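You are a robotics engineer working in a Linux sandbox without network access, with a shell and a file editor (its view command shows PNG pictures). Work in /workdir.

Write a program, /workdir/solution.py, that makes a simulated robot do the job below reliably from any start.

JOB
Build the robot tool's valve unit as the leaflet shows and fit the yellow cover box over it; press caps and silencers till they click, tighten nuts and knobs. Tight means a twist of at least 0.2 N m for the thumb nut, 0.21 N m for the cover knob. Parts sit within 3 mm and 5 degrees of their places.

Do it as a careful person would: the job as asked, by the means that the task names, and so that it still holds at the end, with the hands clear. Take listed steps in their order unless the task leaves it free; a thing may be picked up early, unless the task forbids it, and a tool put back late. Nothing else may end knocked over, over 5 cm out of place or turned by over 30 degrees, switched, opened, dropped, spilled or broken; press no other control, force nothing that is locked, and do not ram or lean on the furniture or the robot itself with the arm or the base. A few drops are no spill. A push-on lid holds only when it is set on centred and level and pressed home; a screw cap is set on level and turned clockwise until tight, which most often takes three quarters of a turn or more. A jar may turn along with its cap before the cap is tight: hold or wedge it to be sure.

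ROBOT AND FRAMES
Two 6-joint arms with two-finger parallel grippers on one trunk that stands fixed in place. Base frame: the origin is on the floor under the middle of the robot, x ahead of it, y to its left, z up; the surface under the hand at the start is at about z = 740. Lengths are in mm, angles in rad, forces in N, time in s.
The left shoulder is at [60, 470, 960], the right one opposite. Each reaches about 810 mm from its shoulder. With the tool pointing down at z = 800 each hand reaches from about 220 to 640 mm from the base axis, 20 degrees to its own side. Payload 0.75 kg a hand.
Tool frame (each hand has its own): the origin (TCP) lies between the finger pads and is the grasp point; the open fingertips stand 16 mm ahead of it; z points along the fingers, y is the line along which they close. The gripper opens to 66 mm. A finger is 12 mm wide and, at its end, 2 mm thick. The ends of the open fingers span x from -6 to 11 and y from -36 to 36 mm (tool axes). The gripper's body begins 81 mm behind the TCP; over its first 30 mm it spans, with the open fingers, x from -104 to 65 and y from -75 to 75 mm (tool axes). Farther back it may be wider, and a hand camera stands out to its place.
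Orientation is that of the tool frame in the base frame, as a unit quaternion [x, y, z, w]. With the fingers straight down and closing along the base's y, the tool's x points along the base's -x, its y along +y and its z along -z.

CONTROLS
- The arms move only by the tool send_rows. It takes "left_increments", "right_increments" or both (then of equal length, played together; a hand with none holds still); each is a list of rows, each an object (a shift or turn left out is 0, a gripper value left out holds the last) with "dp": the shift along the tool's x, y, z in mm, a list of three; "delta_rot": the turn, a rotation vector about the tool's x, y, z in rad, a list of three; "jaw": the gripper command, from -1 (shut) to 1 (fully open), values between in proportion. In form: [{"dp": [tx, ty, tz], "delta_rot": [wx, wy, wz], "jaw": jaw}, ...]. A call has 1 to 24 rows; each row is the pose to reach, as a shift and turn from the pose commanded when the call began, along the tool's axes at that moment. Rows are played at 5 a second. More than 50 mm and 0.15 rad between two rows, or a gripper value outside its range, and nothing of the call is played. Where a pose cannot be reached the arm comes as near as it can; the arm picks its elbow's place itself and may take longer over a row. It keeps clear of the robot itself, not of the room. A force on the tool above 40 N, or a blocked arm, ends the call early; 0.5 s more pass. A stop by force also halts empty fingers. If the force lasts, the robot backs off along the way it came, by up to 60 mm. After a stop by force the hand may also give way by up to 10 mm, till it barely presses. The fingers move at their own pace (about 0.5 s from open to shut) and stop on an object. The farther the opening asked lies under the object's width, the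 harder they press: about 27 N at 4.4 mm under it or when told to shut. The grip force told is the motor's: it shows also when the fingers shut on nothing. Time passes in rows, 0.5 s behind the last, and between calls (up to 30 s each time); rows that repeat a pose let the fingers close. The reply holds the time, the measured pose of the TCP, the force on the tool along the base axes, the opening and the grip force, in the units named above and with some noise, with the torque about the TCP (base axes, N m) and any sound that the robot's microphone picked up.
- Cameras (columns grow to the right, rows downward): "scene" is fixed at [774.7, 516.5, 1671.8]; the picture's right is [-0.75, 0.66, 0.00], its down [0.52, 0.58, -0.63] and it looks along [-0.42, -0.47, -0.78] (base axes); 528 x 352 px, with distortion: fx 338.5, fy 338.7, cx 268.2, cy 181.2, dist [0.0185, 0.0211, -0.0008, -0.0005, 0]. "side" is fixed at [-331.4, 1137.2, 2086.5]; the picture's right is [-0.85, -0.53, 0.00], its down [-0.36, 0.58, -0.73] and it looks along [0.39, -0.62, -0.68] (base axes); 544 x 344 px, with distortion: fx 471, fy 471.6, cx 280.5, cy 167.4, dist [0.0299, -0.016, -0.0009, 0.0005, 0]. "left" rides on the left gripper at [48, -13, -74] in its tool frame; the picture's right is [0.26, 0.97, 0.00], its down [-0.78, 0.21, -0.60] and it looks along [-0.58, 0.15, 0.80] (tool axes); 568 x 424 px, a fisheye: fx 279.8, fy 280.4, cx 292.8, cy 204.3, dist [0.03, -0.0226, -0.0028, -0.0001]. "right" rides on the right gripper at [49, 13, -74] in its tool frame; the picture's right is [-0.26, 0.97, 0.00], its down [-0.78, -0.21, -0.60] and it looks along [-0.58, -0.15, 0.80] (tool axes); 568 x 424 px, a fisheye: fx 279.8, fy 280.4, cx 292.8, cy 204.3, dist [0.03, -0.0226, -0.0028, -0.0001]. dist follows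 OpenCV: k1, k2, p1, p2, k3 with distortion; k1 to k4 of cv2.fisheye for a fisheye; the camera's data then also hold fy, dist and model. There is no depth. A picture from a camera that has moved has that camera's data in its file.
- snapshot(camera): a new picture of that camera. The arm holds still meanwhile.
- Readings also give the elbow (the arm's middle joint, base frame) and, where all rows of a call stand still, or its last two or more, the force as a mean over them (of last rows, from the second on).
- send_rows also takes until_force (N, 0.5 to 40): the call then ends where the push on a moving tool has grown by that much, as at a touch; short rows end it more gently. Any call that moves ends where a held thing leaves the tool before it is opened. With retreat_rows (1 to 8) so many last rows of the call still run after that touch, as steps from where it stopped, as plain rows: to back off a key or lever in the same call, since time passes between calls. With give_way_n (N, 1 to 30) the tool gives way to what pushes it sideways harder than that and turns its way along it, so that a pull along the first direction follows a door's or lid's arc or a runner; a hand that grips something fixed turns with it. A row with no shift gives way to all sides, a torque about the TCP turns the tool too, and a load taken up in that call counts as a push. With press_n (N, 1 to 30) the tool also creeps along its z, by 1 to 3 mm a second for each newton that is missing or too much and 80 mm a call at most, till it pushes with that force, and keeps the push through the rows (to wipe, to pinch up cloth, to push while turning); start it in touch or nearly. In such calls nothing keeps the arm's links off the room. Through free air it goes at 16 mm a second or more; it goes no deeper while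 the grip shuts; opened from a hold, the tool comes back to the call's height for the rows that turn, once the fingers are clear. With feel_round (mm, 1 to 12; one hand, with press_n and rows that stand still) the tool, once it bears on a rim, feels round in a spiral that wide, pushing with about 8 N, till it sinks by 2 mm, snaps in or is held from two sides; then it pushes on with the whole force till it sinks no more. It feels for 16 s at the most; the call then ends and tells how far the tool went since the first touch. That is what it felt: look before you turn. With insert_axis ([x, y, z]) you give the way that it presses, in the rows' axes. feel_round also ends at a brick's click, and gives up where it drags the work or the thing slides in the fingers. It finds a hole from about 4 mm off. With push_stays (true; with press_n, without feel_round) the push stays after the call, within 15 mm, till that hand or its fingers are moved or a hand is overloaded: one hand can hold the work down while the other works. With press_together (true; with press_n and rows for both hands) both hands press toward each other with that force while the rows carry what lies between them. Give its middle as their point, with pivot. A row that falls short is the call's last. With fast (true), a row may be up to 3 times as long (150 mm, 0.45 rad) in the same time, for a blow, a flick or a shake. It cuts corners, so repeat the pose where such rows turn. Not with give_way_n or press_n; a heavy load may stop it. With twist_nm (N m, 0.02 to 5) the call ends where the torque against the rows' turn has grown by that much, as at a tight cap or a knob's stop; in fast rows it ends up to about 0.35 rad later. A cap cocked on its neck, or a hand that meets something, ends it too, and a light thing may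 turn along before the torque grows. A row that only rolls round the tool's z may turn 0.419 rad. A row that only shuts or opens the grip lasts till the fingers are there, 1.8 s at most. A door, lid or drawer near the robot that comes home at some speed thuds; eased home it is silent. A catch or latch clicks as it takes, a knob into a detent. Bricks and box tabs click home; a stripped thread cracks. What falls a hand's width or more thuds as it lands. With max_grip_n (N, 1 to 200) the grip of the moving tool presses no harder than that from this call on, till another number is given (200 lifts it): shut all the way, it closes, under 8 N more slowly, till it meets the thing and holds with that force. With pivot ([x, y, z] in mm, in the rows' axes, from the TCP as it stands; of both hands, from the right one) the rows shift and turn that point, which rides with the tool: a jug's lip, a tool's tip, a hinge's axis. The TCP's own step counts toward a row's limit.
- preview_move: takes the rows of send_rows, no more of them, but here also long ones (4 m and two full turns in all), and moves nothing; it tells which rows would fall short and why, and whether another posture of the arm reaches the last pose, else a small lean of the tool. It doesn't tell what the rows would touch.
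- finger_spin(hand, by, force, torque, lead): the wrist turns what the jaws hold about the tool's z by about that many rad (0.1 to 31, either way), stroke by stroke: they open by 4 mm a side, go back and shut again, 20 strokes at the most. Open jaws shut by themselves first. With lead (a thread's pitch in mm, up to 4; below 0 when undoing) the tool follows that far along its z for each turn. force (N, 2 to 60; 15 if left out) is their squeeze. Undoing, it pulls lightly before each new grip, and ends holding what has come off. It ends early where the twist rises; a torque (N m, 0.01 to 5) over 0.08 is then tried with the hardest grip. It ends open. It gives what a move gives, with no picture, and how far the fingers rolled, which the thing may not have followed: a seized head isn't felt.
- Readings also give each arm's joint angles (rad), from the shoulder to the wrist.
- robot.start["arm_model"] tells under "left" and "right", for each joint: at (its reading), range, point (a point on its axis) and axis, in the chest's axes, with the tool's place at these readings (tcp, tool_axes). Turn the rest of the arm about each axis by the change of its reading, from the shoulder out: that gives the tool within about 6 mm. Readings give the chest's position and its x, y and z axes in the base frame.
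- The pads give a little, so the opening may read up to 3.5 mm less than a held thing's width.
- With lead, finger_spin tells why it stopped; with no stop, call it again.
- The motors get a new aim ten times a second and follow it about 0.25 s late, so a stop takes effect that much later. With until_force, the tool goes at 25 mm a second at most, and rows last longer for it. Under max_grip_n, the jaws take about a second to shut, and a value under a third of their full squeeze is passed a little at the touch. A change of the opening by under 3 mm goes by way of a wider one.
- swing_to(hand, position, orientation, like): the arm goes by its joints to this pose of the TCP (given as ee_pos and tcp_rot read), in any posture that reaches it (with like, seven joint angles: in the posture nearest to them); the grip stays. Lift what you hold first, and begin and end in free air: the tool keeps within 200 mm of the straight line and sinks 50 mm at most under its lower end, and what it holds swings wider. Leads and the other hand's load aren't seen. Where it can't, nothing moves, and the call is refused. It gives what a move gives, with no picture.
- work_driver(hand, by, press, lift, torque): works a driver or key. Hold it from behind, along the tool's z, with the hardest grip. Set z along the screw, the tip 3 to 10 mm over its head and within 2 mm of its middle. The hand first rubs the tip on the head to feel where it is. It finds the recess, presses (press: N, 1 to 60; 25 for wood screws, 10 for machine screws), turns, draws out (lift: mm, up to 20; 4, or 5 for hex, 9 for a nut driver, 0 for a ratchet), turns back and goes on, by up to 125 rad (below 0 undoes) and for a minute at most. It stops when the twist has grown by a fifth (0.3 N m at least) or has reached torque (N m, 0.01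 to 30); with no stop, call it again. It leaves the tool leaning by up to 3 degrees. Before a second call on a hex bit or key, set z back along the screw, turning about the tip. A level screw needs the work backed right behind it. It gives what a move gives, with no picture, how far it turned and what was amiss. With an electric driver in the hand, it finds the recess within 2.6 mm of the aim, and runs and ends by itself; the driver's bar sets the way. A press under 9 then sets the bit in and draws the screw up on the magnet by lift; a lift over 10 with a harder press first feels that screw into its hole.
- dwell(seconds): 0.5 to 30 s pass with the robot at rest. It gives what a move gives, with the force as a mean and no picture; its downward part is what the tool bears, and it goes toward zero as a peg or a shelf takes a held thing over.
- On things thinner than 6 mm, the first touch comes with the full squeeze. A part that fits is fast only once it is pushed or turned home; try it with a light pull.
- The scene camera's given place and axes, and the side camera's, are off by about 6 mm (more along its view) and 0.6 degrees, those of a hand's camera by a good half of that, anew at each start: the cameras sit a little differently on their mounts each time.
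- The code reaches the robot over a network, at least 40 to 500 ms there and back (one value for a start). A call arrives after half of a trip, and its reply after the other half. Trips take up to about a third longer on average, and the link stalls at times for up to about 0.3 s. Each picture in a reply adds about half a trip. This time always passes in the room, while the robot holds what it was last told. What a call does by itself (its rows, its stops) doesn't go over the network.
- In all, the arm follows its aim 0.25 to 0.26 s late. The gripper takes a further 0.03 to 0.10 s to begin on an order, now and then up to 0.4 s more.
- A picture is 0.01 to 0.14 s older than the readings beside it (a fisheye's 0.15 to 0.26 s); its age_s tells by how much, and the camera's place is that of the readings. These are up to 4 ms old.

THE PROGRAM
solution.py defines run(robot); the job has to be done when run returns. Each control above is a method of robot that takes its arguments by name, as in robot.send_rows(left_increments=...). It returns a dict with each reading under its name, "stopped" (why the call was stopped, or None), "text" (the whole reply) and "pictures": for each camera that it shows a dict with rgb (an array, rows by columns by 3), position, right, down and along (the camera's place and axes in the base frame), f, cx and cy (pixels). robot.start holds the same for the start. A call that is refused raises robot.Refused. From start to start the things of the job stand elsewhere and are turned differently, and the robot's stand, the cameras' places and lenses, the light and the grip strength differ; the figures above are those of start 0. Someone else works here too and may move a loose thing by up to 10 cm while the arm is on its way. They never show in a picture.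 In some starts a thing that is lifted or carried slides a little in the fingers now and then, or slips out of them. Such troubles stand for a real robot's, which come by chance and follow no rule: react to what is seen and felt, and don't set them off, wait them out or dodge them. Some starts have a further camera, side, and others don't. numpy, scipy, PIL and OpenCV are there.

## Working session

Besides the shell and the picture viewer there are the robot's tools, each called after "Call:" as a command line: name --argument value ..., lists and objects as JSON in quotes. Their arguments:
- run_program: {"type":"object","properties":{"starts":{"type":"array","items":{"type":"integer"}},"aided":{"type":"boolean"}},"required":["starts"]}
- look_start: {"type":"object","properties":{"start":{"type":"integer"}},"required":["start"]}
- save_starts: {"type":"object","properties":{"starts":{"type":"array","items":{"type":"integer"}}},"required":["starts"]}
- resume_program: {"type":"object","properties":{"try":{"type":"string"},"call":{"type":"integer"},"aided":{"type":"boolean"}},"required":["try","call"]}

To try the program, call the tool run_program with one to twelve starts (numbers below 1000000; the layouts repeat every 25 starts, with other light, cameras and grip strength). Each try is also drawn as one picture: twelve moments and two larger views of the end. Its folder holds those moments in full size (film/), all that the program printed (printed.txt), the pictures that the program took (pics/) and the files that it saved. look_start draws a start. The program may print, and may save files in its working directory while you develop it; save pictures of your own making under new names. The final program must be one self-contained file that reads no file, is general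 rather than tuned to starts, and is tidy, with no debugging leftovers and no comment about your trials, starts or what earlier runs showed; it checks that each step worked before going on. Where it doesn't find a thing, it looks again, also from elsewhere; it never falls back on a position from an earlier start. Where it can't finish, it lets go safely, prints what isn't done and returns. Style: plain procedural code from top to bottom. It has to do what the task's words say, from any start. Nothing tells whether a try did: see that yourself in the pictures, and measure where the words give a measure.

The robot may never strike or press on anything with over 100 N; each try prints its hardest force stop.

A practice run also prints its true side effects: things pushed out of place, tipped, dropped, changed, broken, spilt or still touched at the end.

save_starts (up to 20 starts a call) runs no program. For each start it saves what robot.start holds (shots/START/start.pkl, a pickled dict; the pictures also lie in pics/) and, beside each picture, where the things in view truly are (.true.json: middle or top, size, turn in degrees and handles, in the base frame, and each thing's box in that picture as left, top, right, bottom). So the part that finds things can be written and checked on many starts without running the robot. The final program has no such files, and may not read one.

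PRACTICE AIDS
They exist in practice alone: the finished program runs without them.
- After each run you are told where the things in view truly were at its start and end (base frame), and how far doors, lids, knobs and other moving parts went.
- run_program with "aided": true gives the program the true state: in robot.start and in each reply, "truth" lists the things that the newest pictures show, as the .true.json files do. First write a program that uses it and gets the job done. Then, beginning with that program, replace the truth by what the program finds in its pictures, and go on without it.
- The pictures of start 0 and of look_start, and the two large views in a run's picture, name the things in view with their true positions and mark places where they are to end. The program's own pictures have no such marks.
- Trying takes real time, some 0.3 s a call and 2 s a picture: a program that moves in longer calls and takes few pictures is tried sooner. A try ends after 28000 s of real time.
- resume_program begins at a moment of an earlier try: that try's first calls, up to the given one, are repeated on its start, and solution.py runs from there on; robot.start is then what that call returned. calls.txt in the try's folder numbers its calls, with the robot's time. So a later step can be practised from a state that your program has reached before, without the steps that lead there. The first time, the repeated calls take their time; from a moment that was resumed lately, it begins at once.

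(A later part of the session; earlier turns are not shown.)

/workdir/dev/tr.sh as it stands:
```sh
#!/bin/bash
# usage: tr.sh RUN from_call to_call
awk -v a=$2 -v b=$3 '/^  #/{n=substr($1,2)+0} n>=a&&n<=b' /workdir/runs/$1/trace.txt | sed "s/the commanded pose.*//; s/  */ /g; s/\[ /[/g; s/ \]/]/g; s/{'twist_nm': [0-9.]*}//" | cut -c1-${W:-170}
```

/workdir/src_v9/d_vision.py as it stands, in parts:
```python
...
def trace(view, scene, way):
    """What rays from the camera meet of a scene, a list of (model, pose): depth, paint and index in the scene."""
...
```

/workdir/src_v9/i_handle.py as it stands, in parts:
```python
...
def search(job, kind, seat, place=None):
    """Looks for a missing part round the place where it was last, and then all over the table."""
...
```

View /workdir/runs/036_start717/film.png

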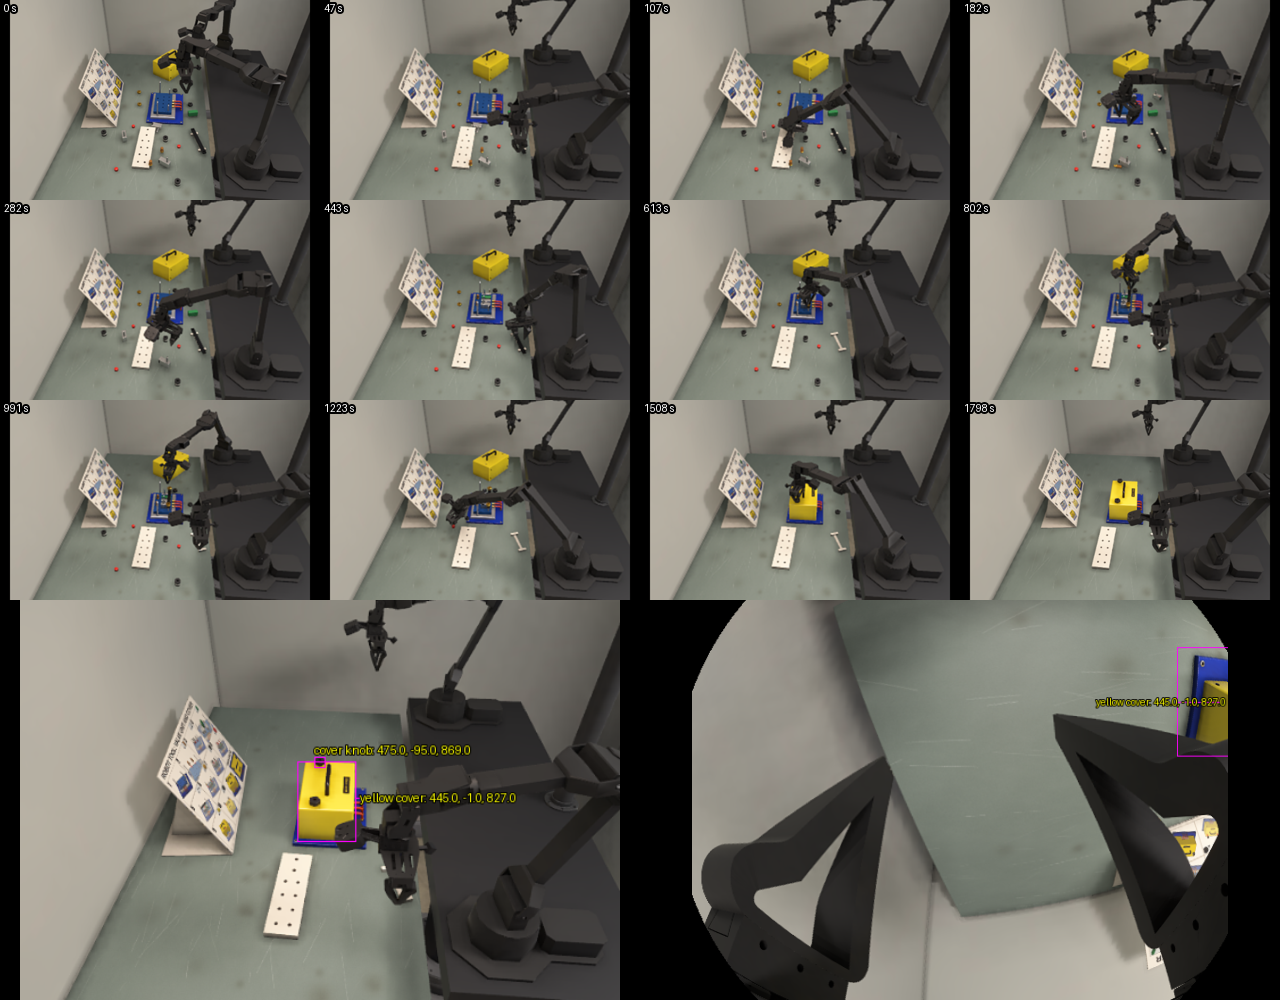

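```bash
cd /workdir; cat > dev/tight.py <<'EOF'
import sys,re,glob
for run in sys.argv[1:]:
  for d in sorted(glob.glob('/workdir/runs/%s*'%run)):
    L=open(d+'/trace.txt').read().split('\n'); out=[]; name=''; prevTz=None
    for i,l in enumerate(L):
        if l.startswith('== plan'): name=l.split()[2]
        if l.startswith('   stroke'):
            call=L[i-2]; tz=float(re.search(r'Tz (\S+)',call).group(1)); r=L[i-1].split()
            if 'True' in l: out.append('%s[%s a%s Tz%.2f r%s n%s]'%(name[0],'tw' if r[-1]=='True' else 'ROLL',l.split()[1],tz,r[1],r[3]))
    print(d[-12:],' '.join(out))
EOF
python dev/tight.py 036
```

```text
036_start700 t[tw a0.98 Tz-0.06 r2.8 n1.2] t[tw a0.76 Tz-0.38 r5.4 n1.2] t[ROLL a1.20 Tz0.01 r4.5 n1.5] t[tw a0.33 Tz-0.12 r4.0 n-0.2] k[tw a0.44 Tz-0.17 r0.6 n2.0] k[tw a0.44 Tz-0.19 r0.8 n2.0] k[tw a0.44 Tz-0.51 r1.6 n2.0] k[tw a0.44 Tz-0.45 r0.5 n2.0]
036_start701 t[tw a0.22 Tz-0.21 r0.3 n0.0] t[tw a0.44 Tz-0.13 r0.7 n0.9] t[tw a0.87 Tz-0.24 r0.4 n1.8] t[tw a0.11 Tz-0.13 r0.7 n0.0] k[tw a1.09 Tz-0.33 r1.6 n1.7] k[tw a0.33 Tz-0.32 r0.2 n2.4] k[tw a1.20 Tz-0.22 r1.4 n2.0] k[tw a0.33 Tz-0.39 r2.5 n2.2]
036_start703 t[tw a0.55 Tz-0.25 r1.0 n0.1] t[ROLL a1.20 Tz0.31 r6.6 n1.7] t[ROLL a1.20 Tz0.26 r7.0 n3.5] t[ROLL a0.98 Tz0.01 r15.5 n24.0] k[tw a1.09 Tz-0.16 r1.8 n0.0] k[tw a0.22 Tz-0.31 r0.4 n1.0] k[tw a1.09 Tz-0.17 r1.3 n2.3] k[tw a0.44 Tz-0.37 r1.0 n2.0]
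036_start704 t[ROLL a1.20 Tz0.10 r4.2 n0.0] t[ROLL a1.20 Tz0.12 r12.0 n15.4] t[tw a1.20 Tz-0.08 r3.8 n0.0] t[tw a0.11 Tz-0.18 r0.4 n-0.1] k[tw a0.22 Tz-0.27 r0.3 n0.0] k[tw a0.00 Tz-0.18 r1.2 n0.8] k[tw a0.11 Tz-0.38 r0.2 n0.5] k[tw a0.22 Tz-0.40 r1.0 n0.9]
036_start707 t[tw a0.33 Tz-0.18 r0.3 n0.1] t[tw a0.33 Tz-0.17 r1.0 n1.8] t[tw a0.87 Tz-0.16 r0.6 n1.8] t[tw a0.11 Tz-0.18 r0.3 n0.0] k[tw a1.20 Tz-0.26 r2.9 n0.8] k[tw a0.44 Tz-0.29 r1.3 n2.0] k[tw a0.87 Tz-0.22 r0.5 n0.4] k[tw a0.11 Tz-0.57 r0.1 n0.0]
036_start709 t[tw a0.44 Tz-0.17 r0.7 n-0.1] t[tw a0.44 Tz-0.22 r1.4 n1.4] t[tw a0.65 Tz-0.22 r1.0 n0.1] t[tw a0.33 Tz-0.26 r0.2 n1.3] k[tw a0.55 Tz-0.35 r1.6 n2.0] k[tw a0.65 Tz-0.23 r2.3 n1.6] k[tw a1.09 Tz-0.25 r0.5 n0.8] k[tw a0.44 Tz-0.35 r1.2 n1.5]
036_start711 t[tw a0.55 Tz-0.20 r0.6 n-0.3] t[tw a0.65 Tz-0.22 r1.5 n1.1] t[tw a1.09 Tz0.02 r3.4 n-0.2] t[tw a0.33 Tz-0.08 r0.3 n1.5] k[tw a0.33 Tz-0.18 r0.4 n0.0] k[tw a0.11 Tz-0.21 r0.2 n0.1] k[tw a0.33 Tz-0.28 r0.5 n1.1] k[tw a0.44 Tz-0.47 r1.2 n2.4]
036_start712 t[tw a0.33 Tz-0.21 r0.4 n0.0] t[tw a0.55 Tz-0.08 r0.9 n1.4] t[tw a0.76 Tz-0.30 r2.8 n1.7] t[tw a0.22 Tz0.11 r0.5 n-0.6] k[tw a0.65 Tz-0.48 r2.1 n2.1] k[tw a0.00 Tz-0.15 r0.5 n0.5] k[ROLL a1.57 Tz0.17 r5.3 n0.1] k[tw a0.55 Tz-0.38 r0.4 n2.2] k[tw a0.65 Tz-0.07 r1.3 n1.0]
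036_start717 t[tw a0.55 Tz-0.06 r4.5 n1.6] t[tw a0.55 Tz-0.06 r2.3 n1.6] t[tw a0.65 Tz-0.23 r0.1 n0.0] t[tw a0.11 Tz-0.18 r0.2 n0.1] k[tw a1.20 Tz0.05 r1.6 n0.0] k[tw a0.33 Tz-0.28 r0.8 n2.1] k[tw a1.09 Tz-0.14 r0.9 n0.0] k[tw a0.33 Tz-0.40 r1.2 n2.2]
036_start718 t[tw a0.76 Tz-0.15 r0.8 n1.1] t[tw a0.00 Tz-0.10 r2.3 n0.0] t[tw a0.44 Tz-0.20 r1.7 n1.8] t[ROLL a1.20 Tz0.23 r8.8 n4.1] k[tw a1.09 Tz-0.25 r0.2 n0.5] k[tw a0.33 Tz-0.16 r1.1 n2.0] k[tw a0.55 Tz-0.41 r1.5 n1.9] k[tw a0.65 Tz-0.45 r2.9 n1.5]
036_start722 t[tw a0.55 Tz-0.10 r1.1 n1.6] t[ROLL a1.20 Tz0.24 r6.4 n1.7] t[tw a0.87 Tz-0.14 r7.6 n3.4] t[ROLL a1.20 Tz0.37 r7.2 n2.5] k[tw a1.09 Tz-0.10 r1.0 n0.0] k[tw a0.22 Tz-0.29 r1.3 n0.2] k[tw a0.44 Tz-0.35 r0.6 n2.0] k[tw a0.55 Tz-0.09 r1.1 n1.4]
036_start723 t[tw a0.87 Tz-0.06 r2.0 n1.5] t[tw a0.11 Tz0.02 r0.5 n-0.4] t[tw a0.87 Tz0.00 r0.5 n1.5] t[tw a0.11 Tz-0.07 r1.3 n-0.1] k[ROLL a1.20 Tz0.58 r4.2 n0.6] k[tw a0.11 Tz-0.38 r1.0 n0.1] k[tw a1.09 Tz-0.23 r0.9 n1.0] k[tw a0.33 Tz-0.18 r1.2 n2.0]
```

```bash
cd /workdir; grep -n "passed its limit" runs/036*/trace.txt | cut -c1-260; W=200 dev/tr.sh 036_start717 81 135 | cut -c1-200 | grep -v "   fit\|   support"
```

```text
runs/036_start712/trace.txt:572:  #376 t=754 l  4 seat_part/come_down [411.7  26.4 851.5] off [ 0.1 -1.2 -0.6] 0.4 deg F [-7.  8.  0.] Tz 0.04 w 23.2 g 31.6  stopped in row 4 (left hand): the force on the tool passed its limit at 40 N (the readings are from af
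runs/036_start717/trace.txt:1051:  #675 t=1412 l  4 seat_part/come_down [471.   93.6 890.5] off [ 1.1  0.5 -1.2] 0.3 deg F [ 4. -4.  2.] Tz 0.01 w 27.1 g 32.7  stopped in row 4 (left hand): the force on the tool passed its limit at 40 N (the readings are from 
runs/036_start722/trace.txt:1152:  #745 t=1435 r 14 start_thread/stroke [474.2  -0.2 891.5] off [ 5.5 -7.3  1.1] 86.0 deg F [-13. -10.   0.] Tz -0.12 w 27.2 g 23.6 {'twist_nm': 0.27} stopped in row 3 (right hand): the force on the tool passed its limit at 40 N
 #81 t=165 l 4 let_go/rise [475.3 29.7 843.1] off [0.3 -2.3 -0.8] 0.4 deg F [0. -1. -8.] Tz -0.08 w 24.8 g 0.0 
CHECKPOINT 81 cpu 17 real 145
== plan silencer left cost 2.2 final w 15 tilt 24>24 [476. 420. 740.] [478. -34. 778.] 31.0 25.0 stroke 0
 #82 t=171 l 24 pick/travel [476.7 417.4 811.9] off [2.4 -1.9 1.1] 0.6 deg F [3. -2. 4.] Tz 0.17 w 66.1 g 0.2 
 #83 picture 26 left
 fit silencer 0.08 3 [-0.17 -0.59 -0.03 0. 0. 0.] [1.71 1.16 1.17 0.4 0.4 0.06]
 fit silencer 0.07 3 [-1.33 0.77 -0.01 -0. -0. 0.] [1.34 1.11 1.16 0.4 0.4 0.06]
 fit silencer 0.08 best
 support -2.61 2034.0
 LOST silencer [475.86 420.18 758.5]
 #84 t=174 l 11 <genexpr>/travel [396.6 418. 991.6] off [-0.3 0.4 0.7] 0.2 deg F [0. -1. -8.] Tz 0.0 w 66.1 g 0.0 
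 #85 picture 27 left
 #86 t=177 l 9 <genexpr>/travel [418.9 474.8 991.] off [0.6 0.6 0.1] 0.4 deg F [-9. -0. -3.] Tz 0.0 w 66.1 g 0.1 
 #87 picture 28 left
 #88 t=182 l 16 <genexpr>/travel [421.3 361.8 990.7] off [-0.6 -0.9 -0.1] 0.4 deg F [-8. 3. -2.] Tz 0.02 w 66.1 g 0.0 
 #89 picture 29 left
 rough [440.35 422.86 751.03] mean 2.7 1008.0
 #90 t=185 l 9 <genexpr>/travel [429.8 425.1 835.2] off [-0.5 0.5 -0.4] 0.4 deg F [3. 0. 5.] Tz 0.0 w 66.1 g 0.0 
 #91 picture 30 left
 #92 t=188 l 11 <genexpr>/travel [464. 393.4 826.3] off [0.3 -0.2 -1.2] 0.3 deg F [-14. 5. 2.] Tz 0.04 w 66.1 g 0.0 
 #93 picture 31 left
 #94 t=192 l 17 <genexpr>/travel [433.1 418. 835.4] off [1.1 1.1 -0.2] 0.4 deg F [7. -2. -3.] Tz -0.03 w 66.1 g 0.0 
 #95 picture 32 left
 close [442.53 422.5 748.55] tilt 95 mean 3.1 share 0.91 False
== plan silencer left cost 31.6 REGRIP w 15 tilt 40>40 [461. 422. 750.] [230. 110. 750.] 24.0 24.0 stroke 0
 #96 t=198 l 16 pick/travel [447. 422.8 788.4] off [-2.4 -0.1 -1.4] 0.9 deg F [-16. 1. 3.] Tz -0.05 w 66.1 g 0.1 
 #97 picture 33 left
 fit silencer 0.85 63 [0.38 0.3 -0.05 0. -0.04 -0.19] [0.25 0.2 1.02 0.4 0.39 1.05]
 fit silencer 0.82 62 [0.41 0.29 -0.04 0. -0.04 -0.14] [0.24 0.19 1.01 0.4 0.39 0.99]
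 fit silencer 0.85 best
 support 3.05 2232.0
 #98 t=200 l 5 pick/come_down [450.3 423.5 775.] off [0.5 0.3 -0.8] 0.5 deg F [-14. 1. 4.] Tz 0.0 w 24.2 g 0.1 
 #99 t=202 l 3 make_move/pick [449.9 422.8 755.8] off [0.1 -0.4 1.1] 0.2 deg F [-14. 2. 6.] Tz -0.03 w 24.2 g 0.0 
 #100 t=203 l 1 ke_move/pick/set_fingers [450.9 422.6 754.9] off [1.1 -0.6 0.2] 0.2 deg F [-15. 0. 5.] Tz -0.06 w 16.2 g 32.8 
 #101 t=204 l 3 pick/rise [449. 422.6 782.7] off [-1.9 -0. -2.2] 0.4 deg F [17. 0. -8.] Tz -0.02 w 16.2 g 33.2 
 #102 t=210 l 22 put/travel [218.7 109.8 781.7] off [0.1 -0.2 -0.4] 0.5 deg F [-7. 10. 4.] Tz -0.17 w 16.2 g 32.7 
 #103 picture 34 left
 fit silencer 0.76 53 [0.2 0.41 -0.02 -0.06 0.14 0.02] [0.31 0.16 0.63 0.95 1.34 0.95]
 #104 t=212 l 6 put/come_down [219.1 109.6 761.7] off [0.4 -0.1 0.6] 0.4 deg F [-6. 9. 5.] Tz -0.18 w 16.2 g 33.5 
 #105 t=213 l 4 put/lower [218.5 109.8 755.4] off [-0.2 0.2 -0.7] 0.4 deg F [4. -6. 7.] Tz -0.1 w 16.2 g 33.0 
 #106 t=214 l 1 put/let_go/set_fingers [218.2 111.1 752.9] off [-0.5 1.5 -3.2] 0.4 deg F [2. -2. 4.] Tz -0.12 w 23.8 g 0.3 
 #107 t=216 l 3 let_go/rise [217.9 112.5 786.2] off [-0.3 1.4 -1.7] 0.2 deg F [8. -11. -8.] Tz 0.15 w 23.7 g 0.0 
== plan silencer left cost 17.8 REGRIP w 15 tilt 11>10 [230. 110. 750.] [230. 110. 750.] 31.0 31.0 stroke 0
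 #108 t=220 l 13 pick/travel [215.2 108.3 796.1] off [1.2 -0.8 2.2] 0.6 deg F [1. -3. 5.] Tz -0.09 w 65.6 g 0.1 
 #109 picture 35 left
 fit silencer 0.86 49 [-0.88 0.36 -0.07 0. 0.01 -0.18] [0.23 0.29 0.91 0.4 0.4 1.04]
 fit silencer 0.86 49 [-0.88 0.36 -0.07 0. 0.01 -0.18] [0.23 0.29 0.91 0.4 0.4 1.04]
 fit silencer 0.86 best
 support 2.25 2088.0
 #110 t=222 l 5 pick/come_down [213. 109.9 779.7] off [-0. 0.4 -0.1] 0.2 deg F [2. -3. 5.] Tz -0.07 w 30.8 g 0.1 
 #111 t=224 l 3 make_move/pick [212.7 111. 759.5] off [-0.4 1.5 0.6] 0.4 deg F [-4. 8. 4.] Tz 0.02 w 30.8 g 0.1 
 #112 t=225 l 1 ke_move/pick/set_fingers [213. 110.5 759.] off [-0. 1. 0.1] 0.3 deg F [-2. 6. 4.] Tz 0.01 w 15.6 g 32.6 
 #113 t=226 l 3 pick/rise [213.5 110.6 788.1] off [0.5 0.1 -0.8] 0.6 deg F [-0. 1. -9.] Tz 0.03 w 15.6 g 33.3 
 #114 t=232 l 24 put/travel [239.3 113.2 817.4] off [-7.1 3.2 32.] 50.4 deg F [5. -12. -5.] Tz 0.06 w 15.6 g 32.6 
 #115 t=235 l 12 put/travel [244.6 107.9 786.4] off [-1.8 -2.1 1.] 0.3 deg F [0. -4. 4.] Tz 0.08 w 15.6 g 33.1 
 #116 picture 36 left
 fit silencer 0.68 34 [0.06 0.02 -0.31 0.01 0.31 0.] [0.52 0.23 0.81 1.18 2.26 0.92]
 #117 t=237 l 6 put/come_down [245.2 112.4 763.8] off [-1.3 2.4 -0.4] 0.5 deg F [-0. 1. 4.] Tz 0.07 w 15.6 g 33.4 
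 #118 t=238 l 4 put/lower [248.7 108.1 761.] off [2.2 -1.9 1.9] 0.5 deg F [-3. 8. 4.] Tz 0.1 w 15.6 g 32.7 left hand out of reach, approached as far as the arm can: row 3 (row 3: the arm would meet th
 #119 t=239 l 1 put/let_go/set_fingers [249.2 107.9 761.1] off [2.7 -2.1 2.] 0.6 deg F [-1. 4. 4.] Tz 0.08 w 30.6 g 0.0 
 #120 t=241 l 3 let_go/rise [248.6 107.5 791.6] off [-0.5 -0.4 -4.5] 0.6 deg F [-1. 1. -7.] Tz -0.1 w 30.6 g 0.1 
== plan silencer left cost 8.3 final w 15 tilt 45>50 [230. 110. 750.] [478. -34. 778.] 24.0 25.0 stroke 0
 #121 t=246 l 20 pick/travel [260.3 111.2 791.5] off [0.7 1.2 -1.8] 0.4 deg F [-8. 10. 4.] Tz -0.1 w 65.8 g 0.1 
 #122 picture 37 left
 fit silencer 0.98 50 [3.65 -0.76 -0.16 0. 0. 1.32] [0.7 0.17 0.51 0.4 0.4 0.74]
 fit silencer 0.98 50 [3.65 -0.76 -0.16 0. 0. 1.32] [0.7 0.17 0.51 0.4 0.4 0.74]
 fit silencer 0.98 best
 support 3.07 2691.0
 #123 t=248 l 5 pick/come_down [263.6 108.7 778.7] off [0.4 -0.8 -0.4] 0.3 deg F [-8. 10. 6.] Tz -0.16 w 23.7 g 0.0 
 #124 t=250 l 3 make_move/pick [262.8 109.6 758.8] off [-0.4 0.1 0.7] 0.0 deg F [-8. 10. 6.] Tz -0.22 w 23.7 g 0.1 
 #125 t=251 l 1 ke_move/pick/set_fingers [263.5 108.8 758.5] off [0.3 -0.7 0.4] 0.2 deg F [-9. 9. 6.] Tz 0.02 w 14.3 g 33.4 
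 #126 t=252 l 3 pick/rise [262.2 110.1 787.9] off [-1.3 1.3 -0.6] 0.2 deg F [10. -10. -10.] Tz 0.16 w 14.3 g 33.1 
 #127 t=258 l 24 put/travel [461.4 0.1 955.5] off [-7. 28.8 116.3] 12.1 deg F [-5. 7. 0.] Tz 0.16 w 14.3 g 33.2 
 #128 t=261 l 10 put/travel [468.8 -30.6 845.5] off [0.4 -1.9 6.3] 0.7 deg F [0. -3. 4.] Tz 0.28 w 14.3 g 32.8 
 #129 t=262 l 3 put/seat_part [466.6 -29.7 827.7] off [-1.7 -1. 0.4] 0.3 deg F [-0. 0. 4.] Tz 0.14 w 14.3 g 32.8 
 #130 picture 38 left
 fit silencer 0.50 13 [0.54 -0.04 0.45 0.03 0.48 0.04] [0.7 0.39 0.97 1.15 2.26 1.11]
 fit silencer 0.78 20 [1.41 -0.04 -0.12 -0.1 -0.72 -0.06] [1.06 0.47 2.27 1.78 2.85 1.64]
 fixture 0.74 279 [-1.03 0.17 -0.01 0.06 0.04 -0.06] [0.23 0.32 0.2 0.09 0.09 0.06]
 #131 t=264 l 5 seat_part/come_down [467.1 -27.3 816.4] off [0.6 0.8 -1.] 0.1 deg F [-5. 6. 5.] Tz 0.32 w 14.3 g 33.4 
 #132 t=266 l 6 push_in/lower [467.6 -27.7 805.3] off [1.1 0.3 0.3] 0.2 deg F [5. -5. 5.] Tz 0.2 w 14.3 g 32.7 heard: snap
 left [1.14 0.32 0.33]
 #133 t=267 l 1 seat_part/push_in [467.6 -27.7 805.2] off [0. -0. -0.1] 0.2 deg F [3. -6. 6.] Tz 0.26 w 14.2 g 32.9 
 #134 t=268 l 1 put/let_go/set_fingers [465.1 -26. 799.5] off [-2.5 1.7 -5.8] 0.9 deg F [1. 0. 3.] Tz -0.07 w 25.2 g 0.2 
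 #135 t=269 l 3 let_go/rise [464. -24.3 830.7] off [-1.1 1.7 -3.8] 0.4 deg F [7. -12. -9.] Tz -0.31 w 25.1 g 0.1 
CHECKPOINT 135 cpu 25 real 228
== plan valve left cost 1.0 final w 54 tilt 0>0 [411. 407. 740.] [427. 46. 780.] 66.0 64.0 stroke 0
```

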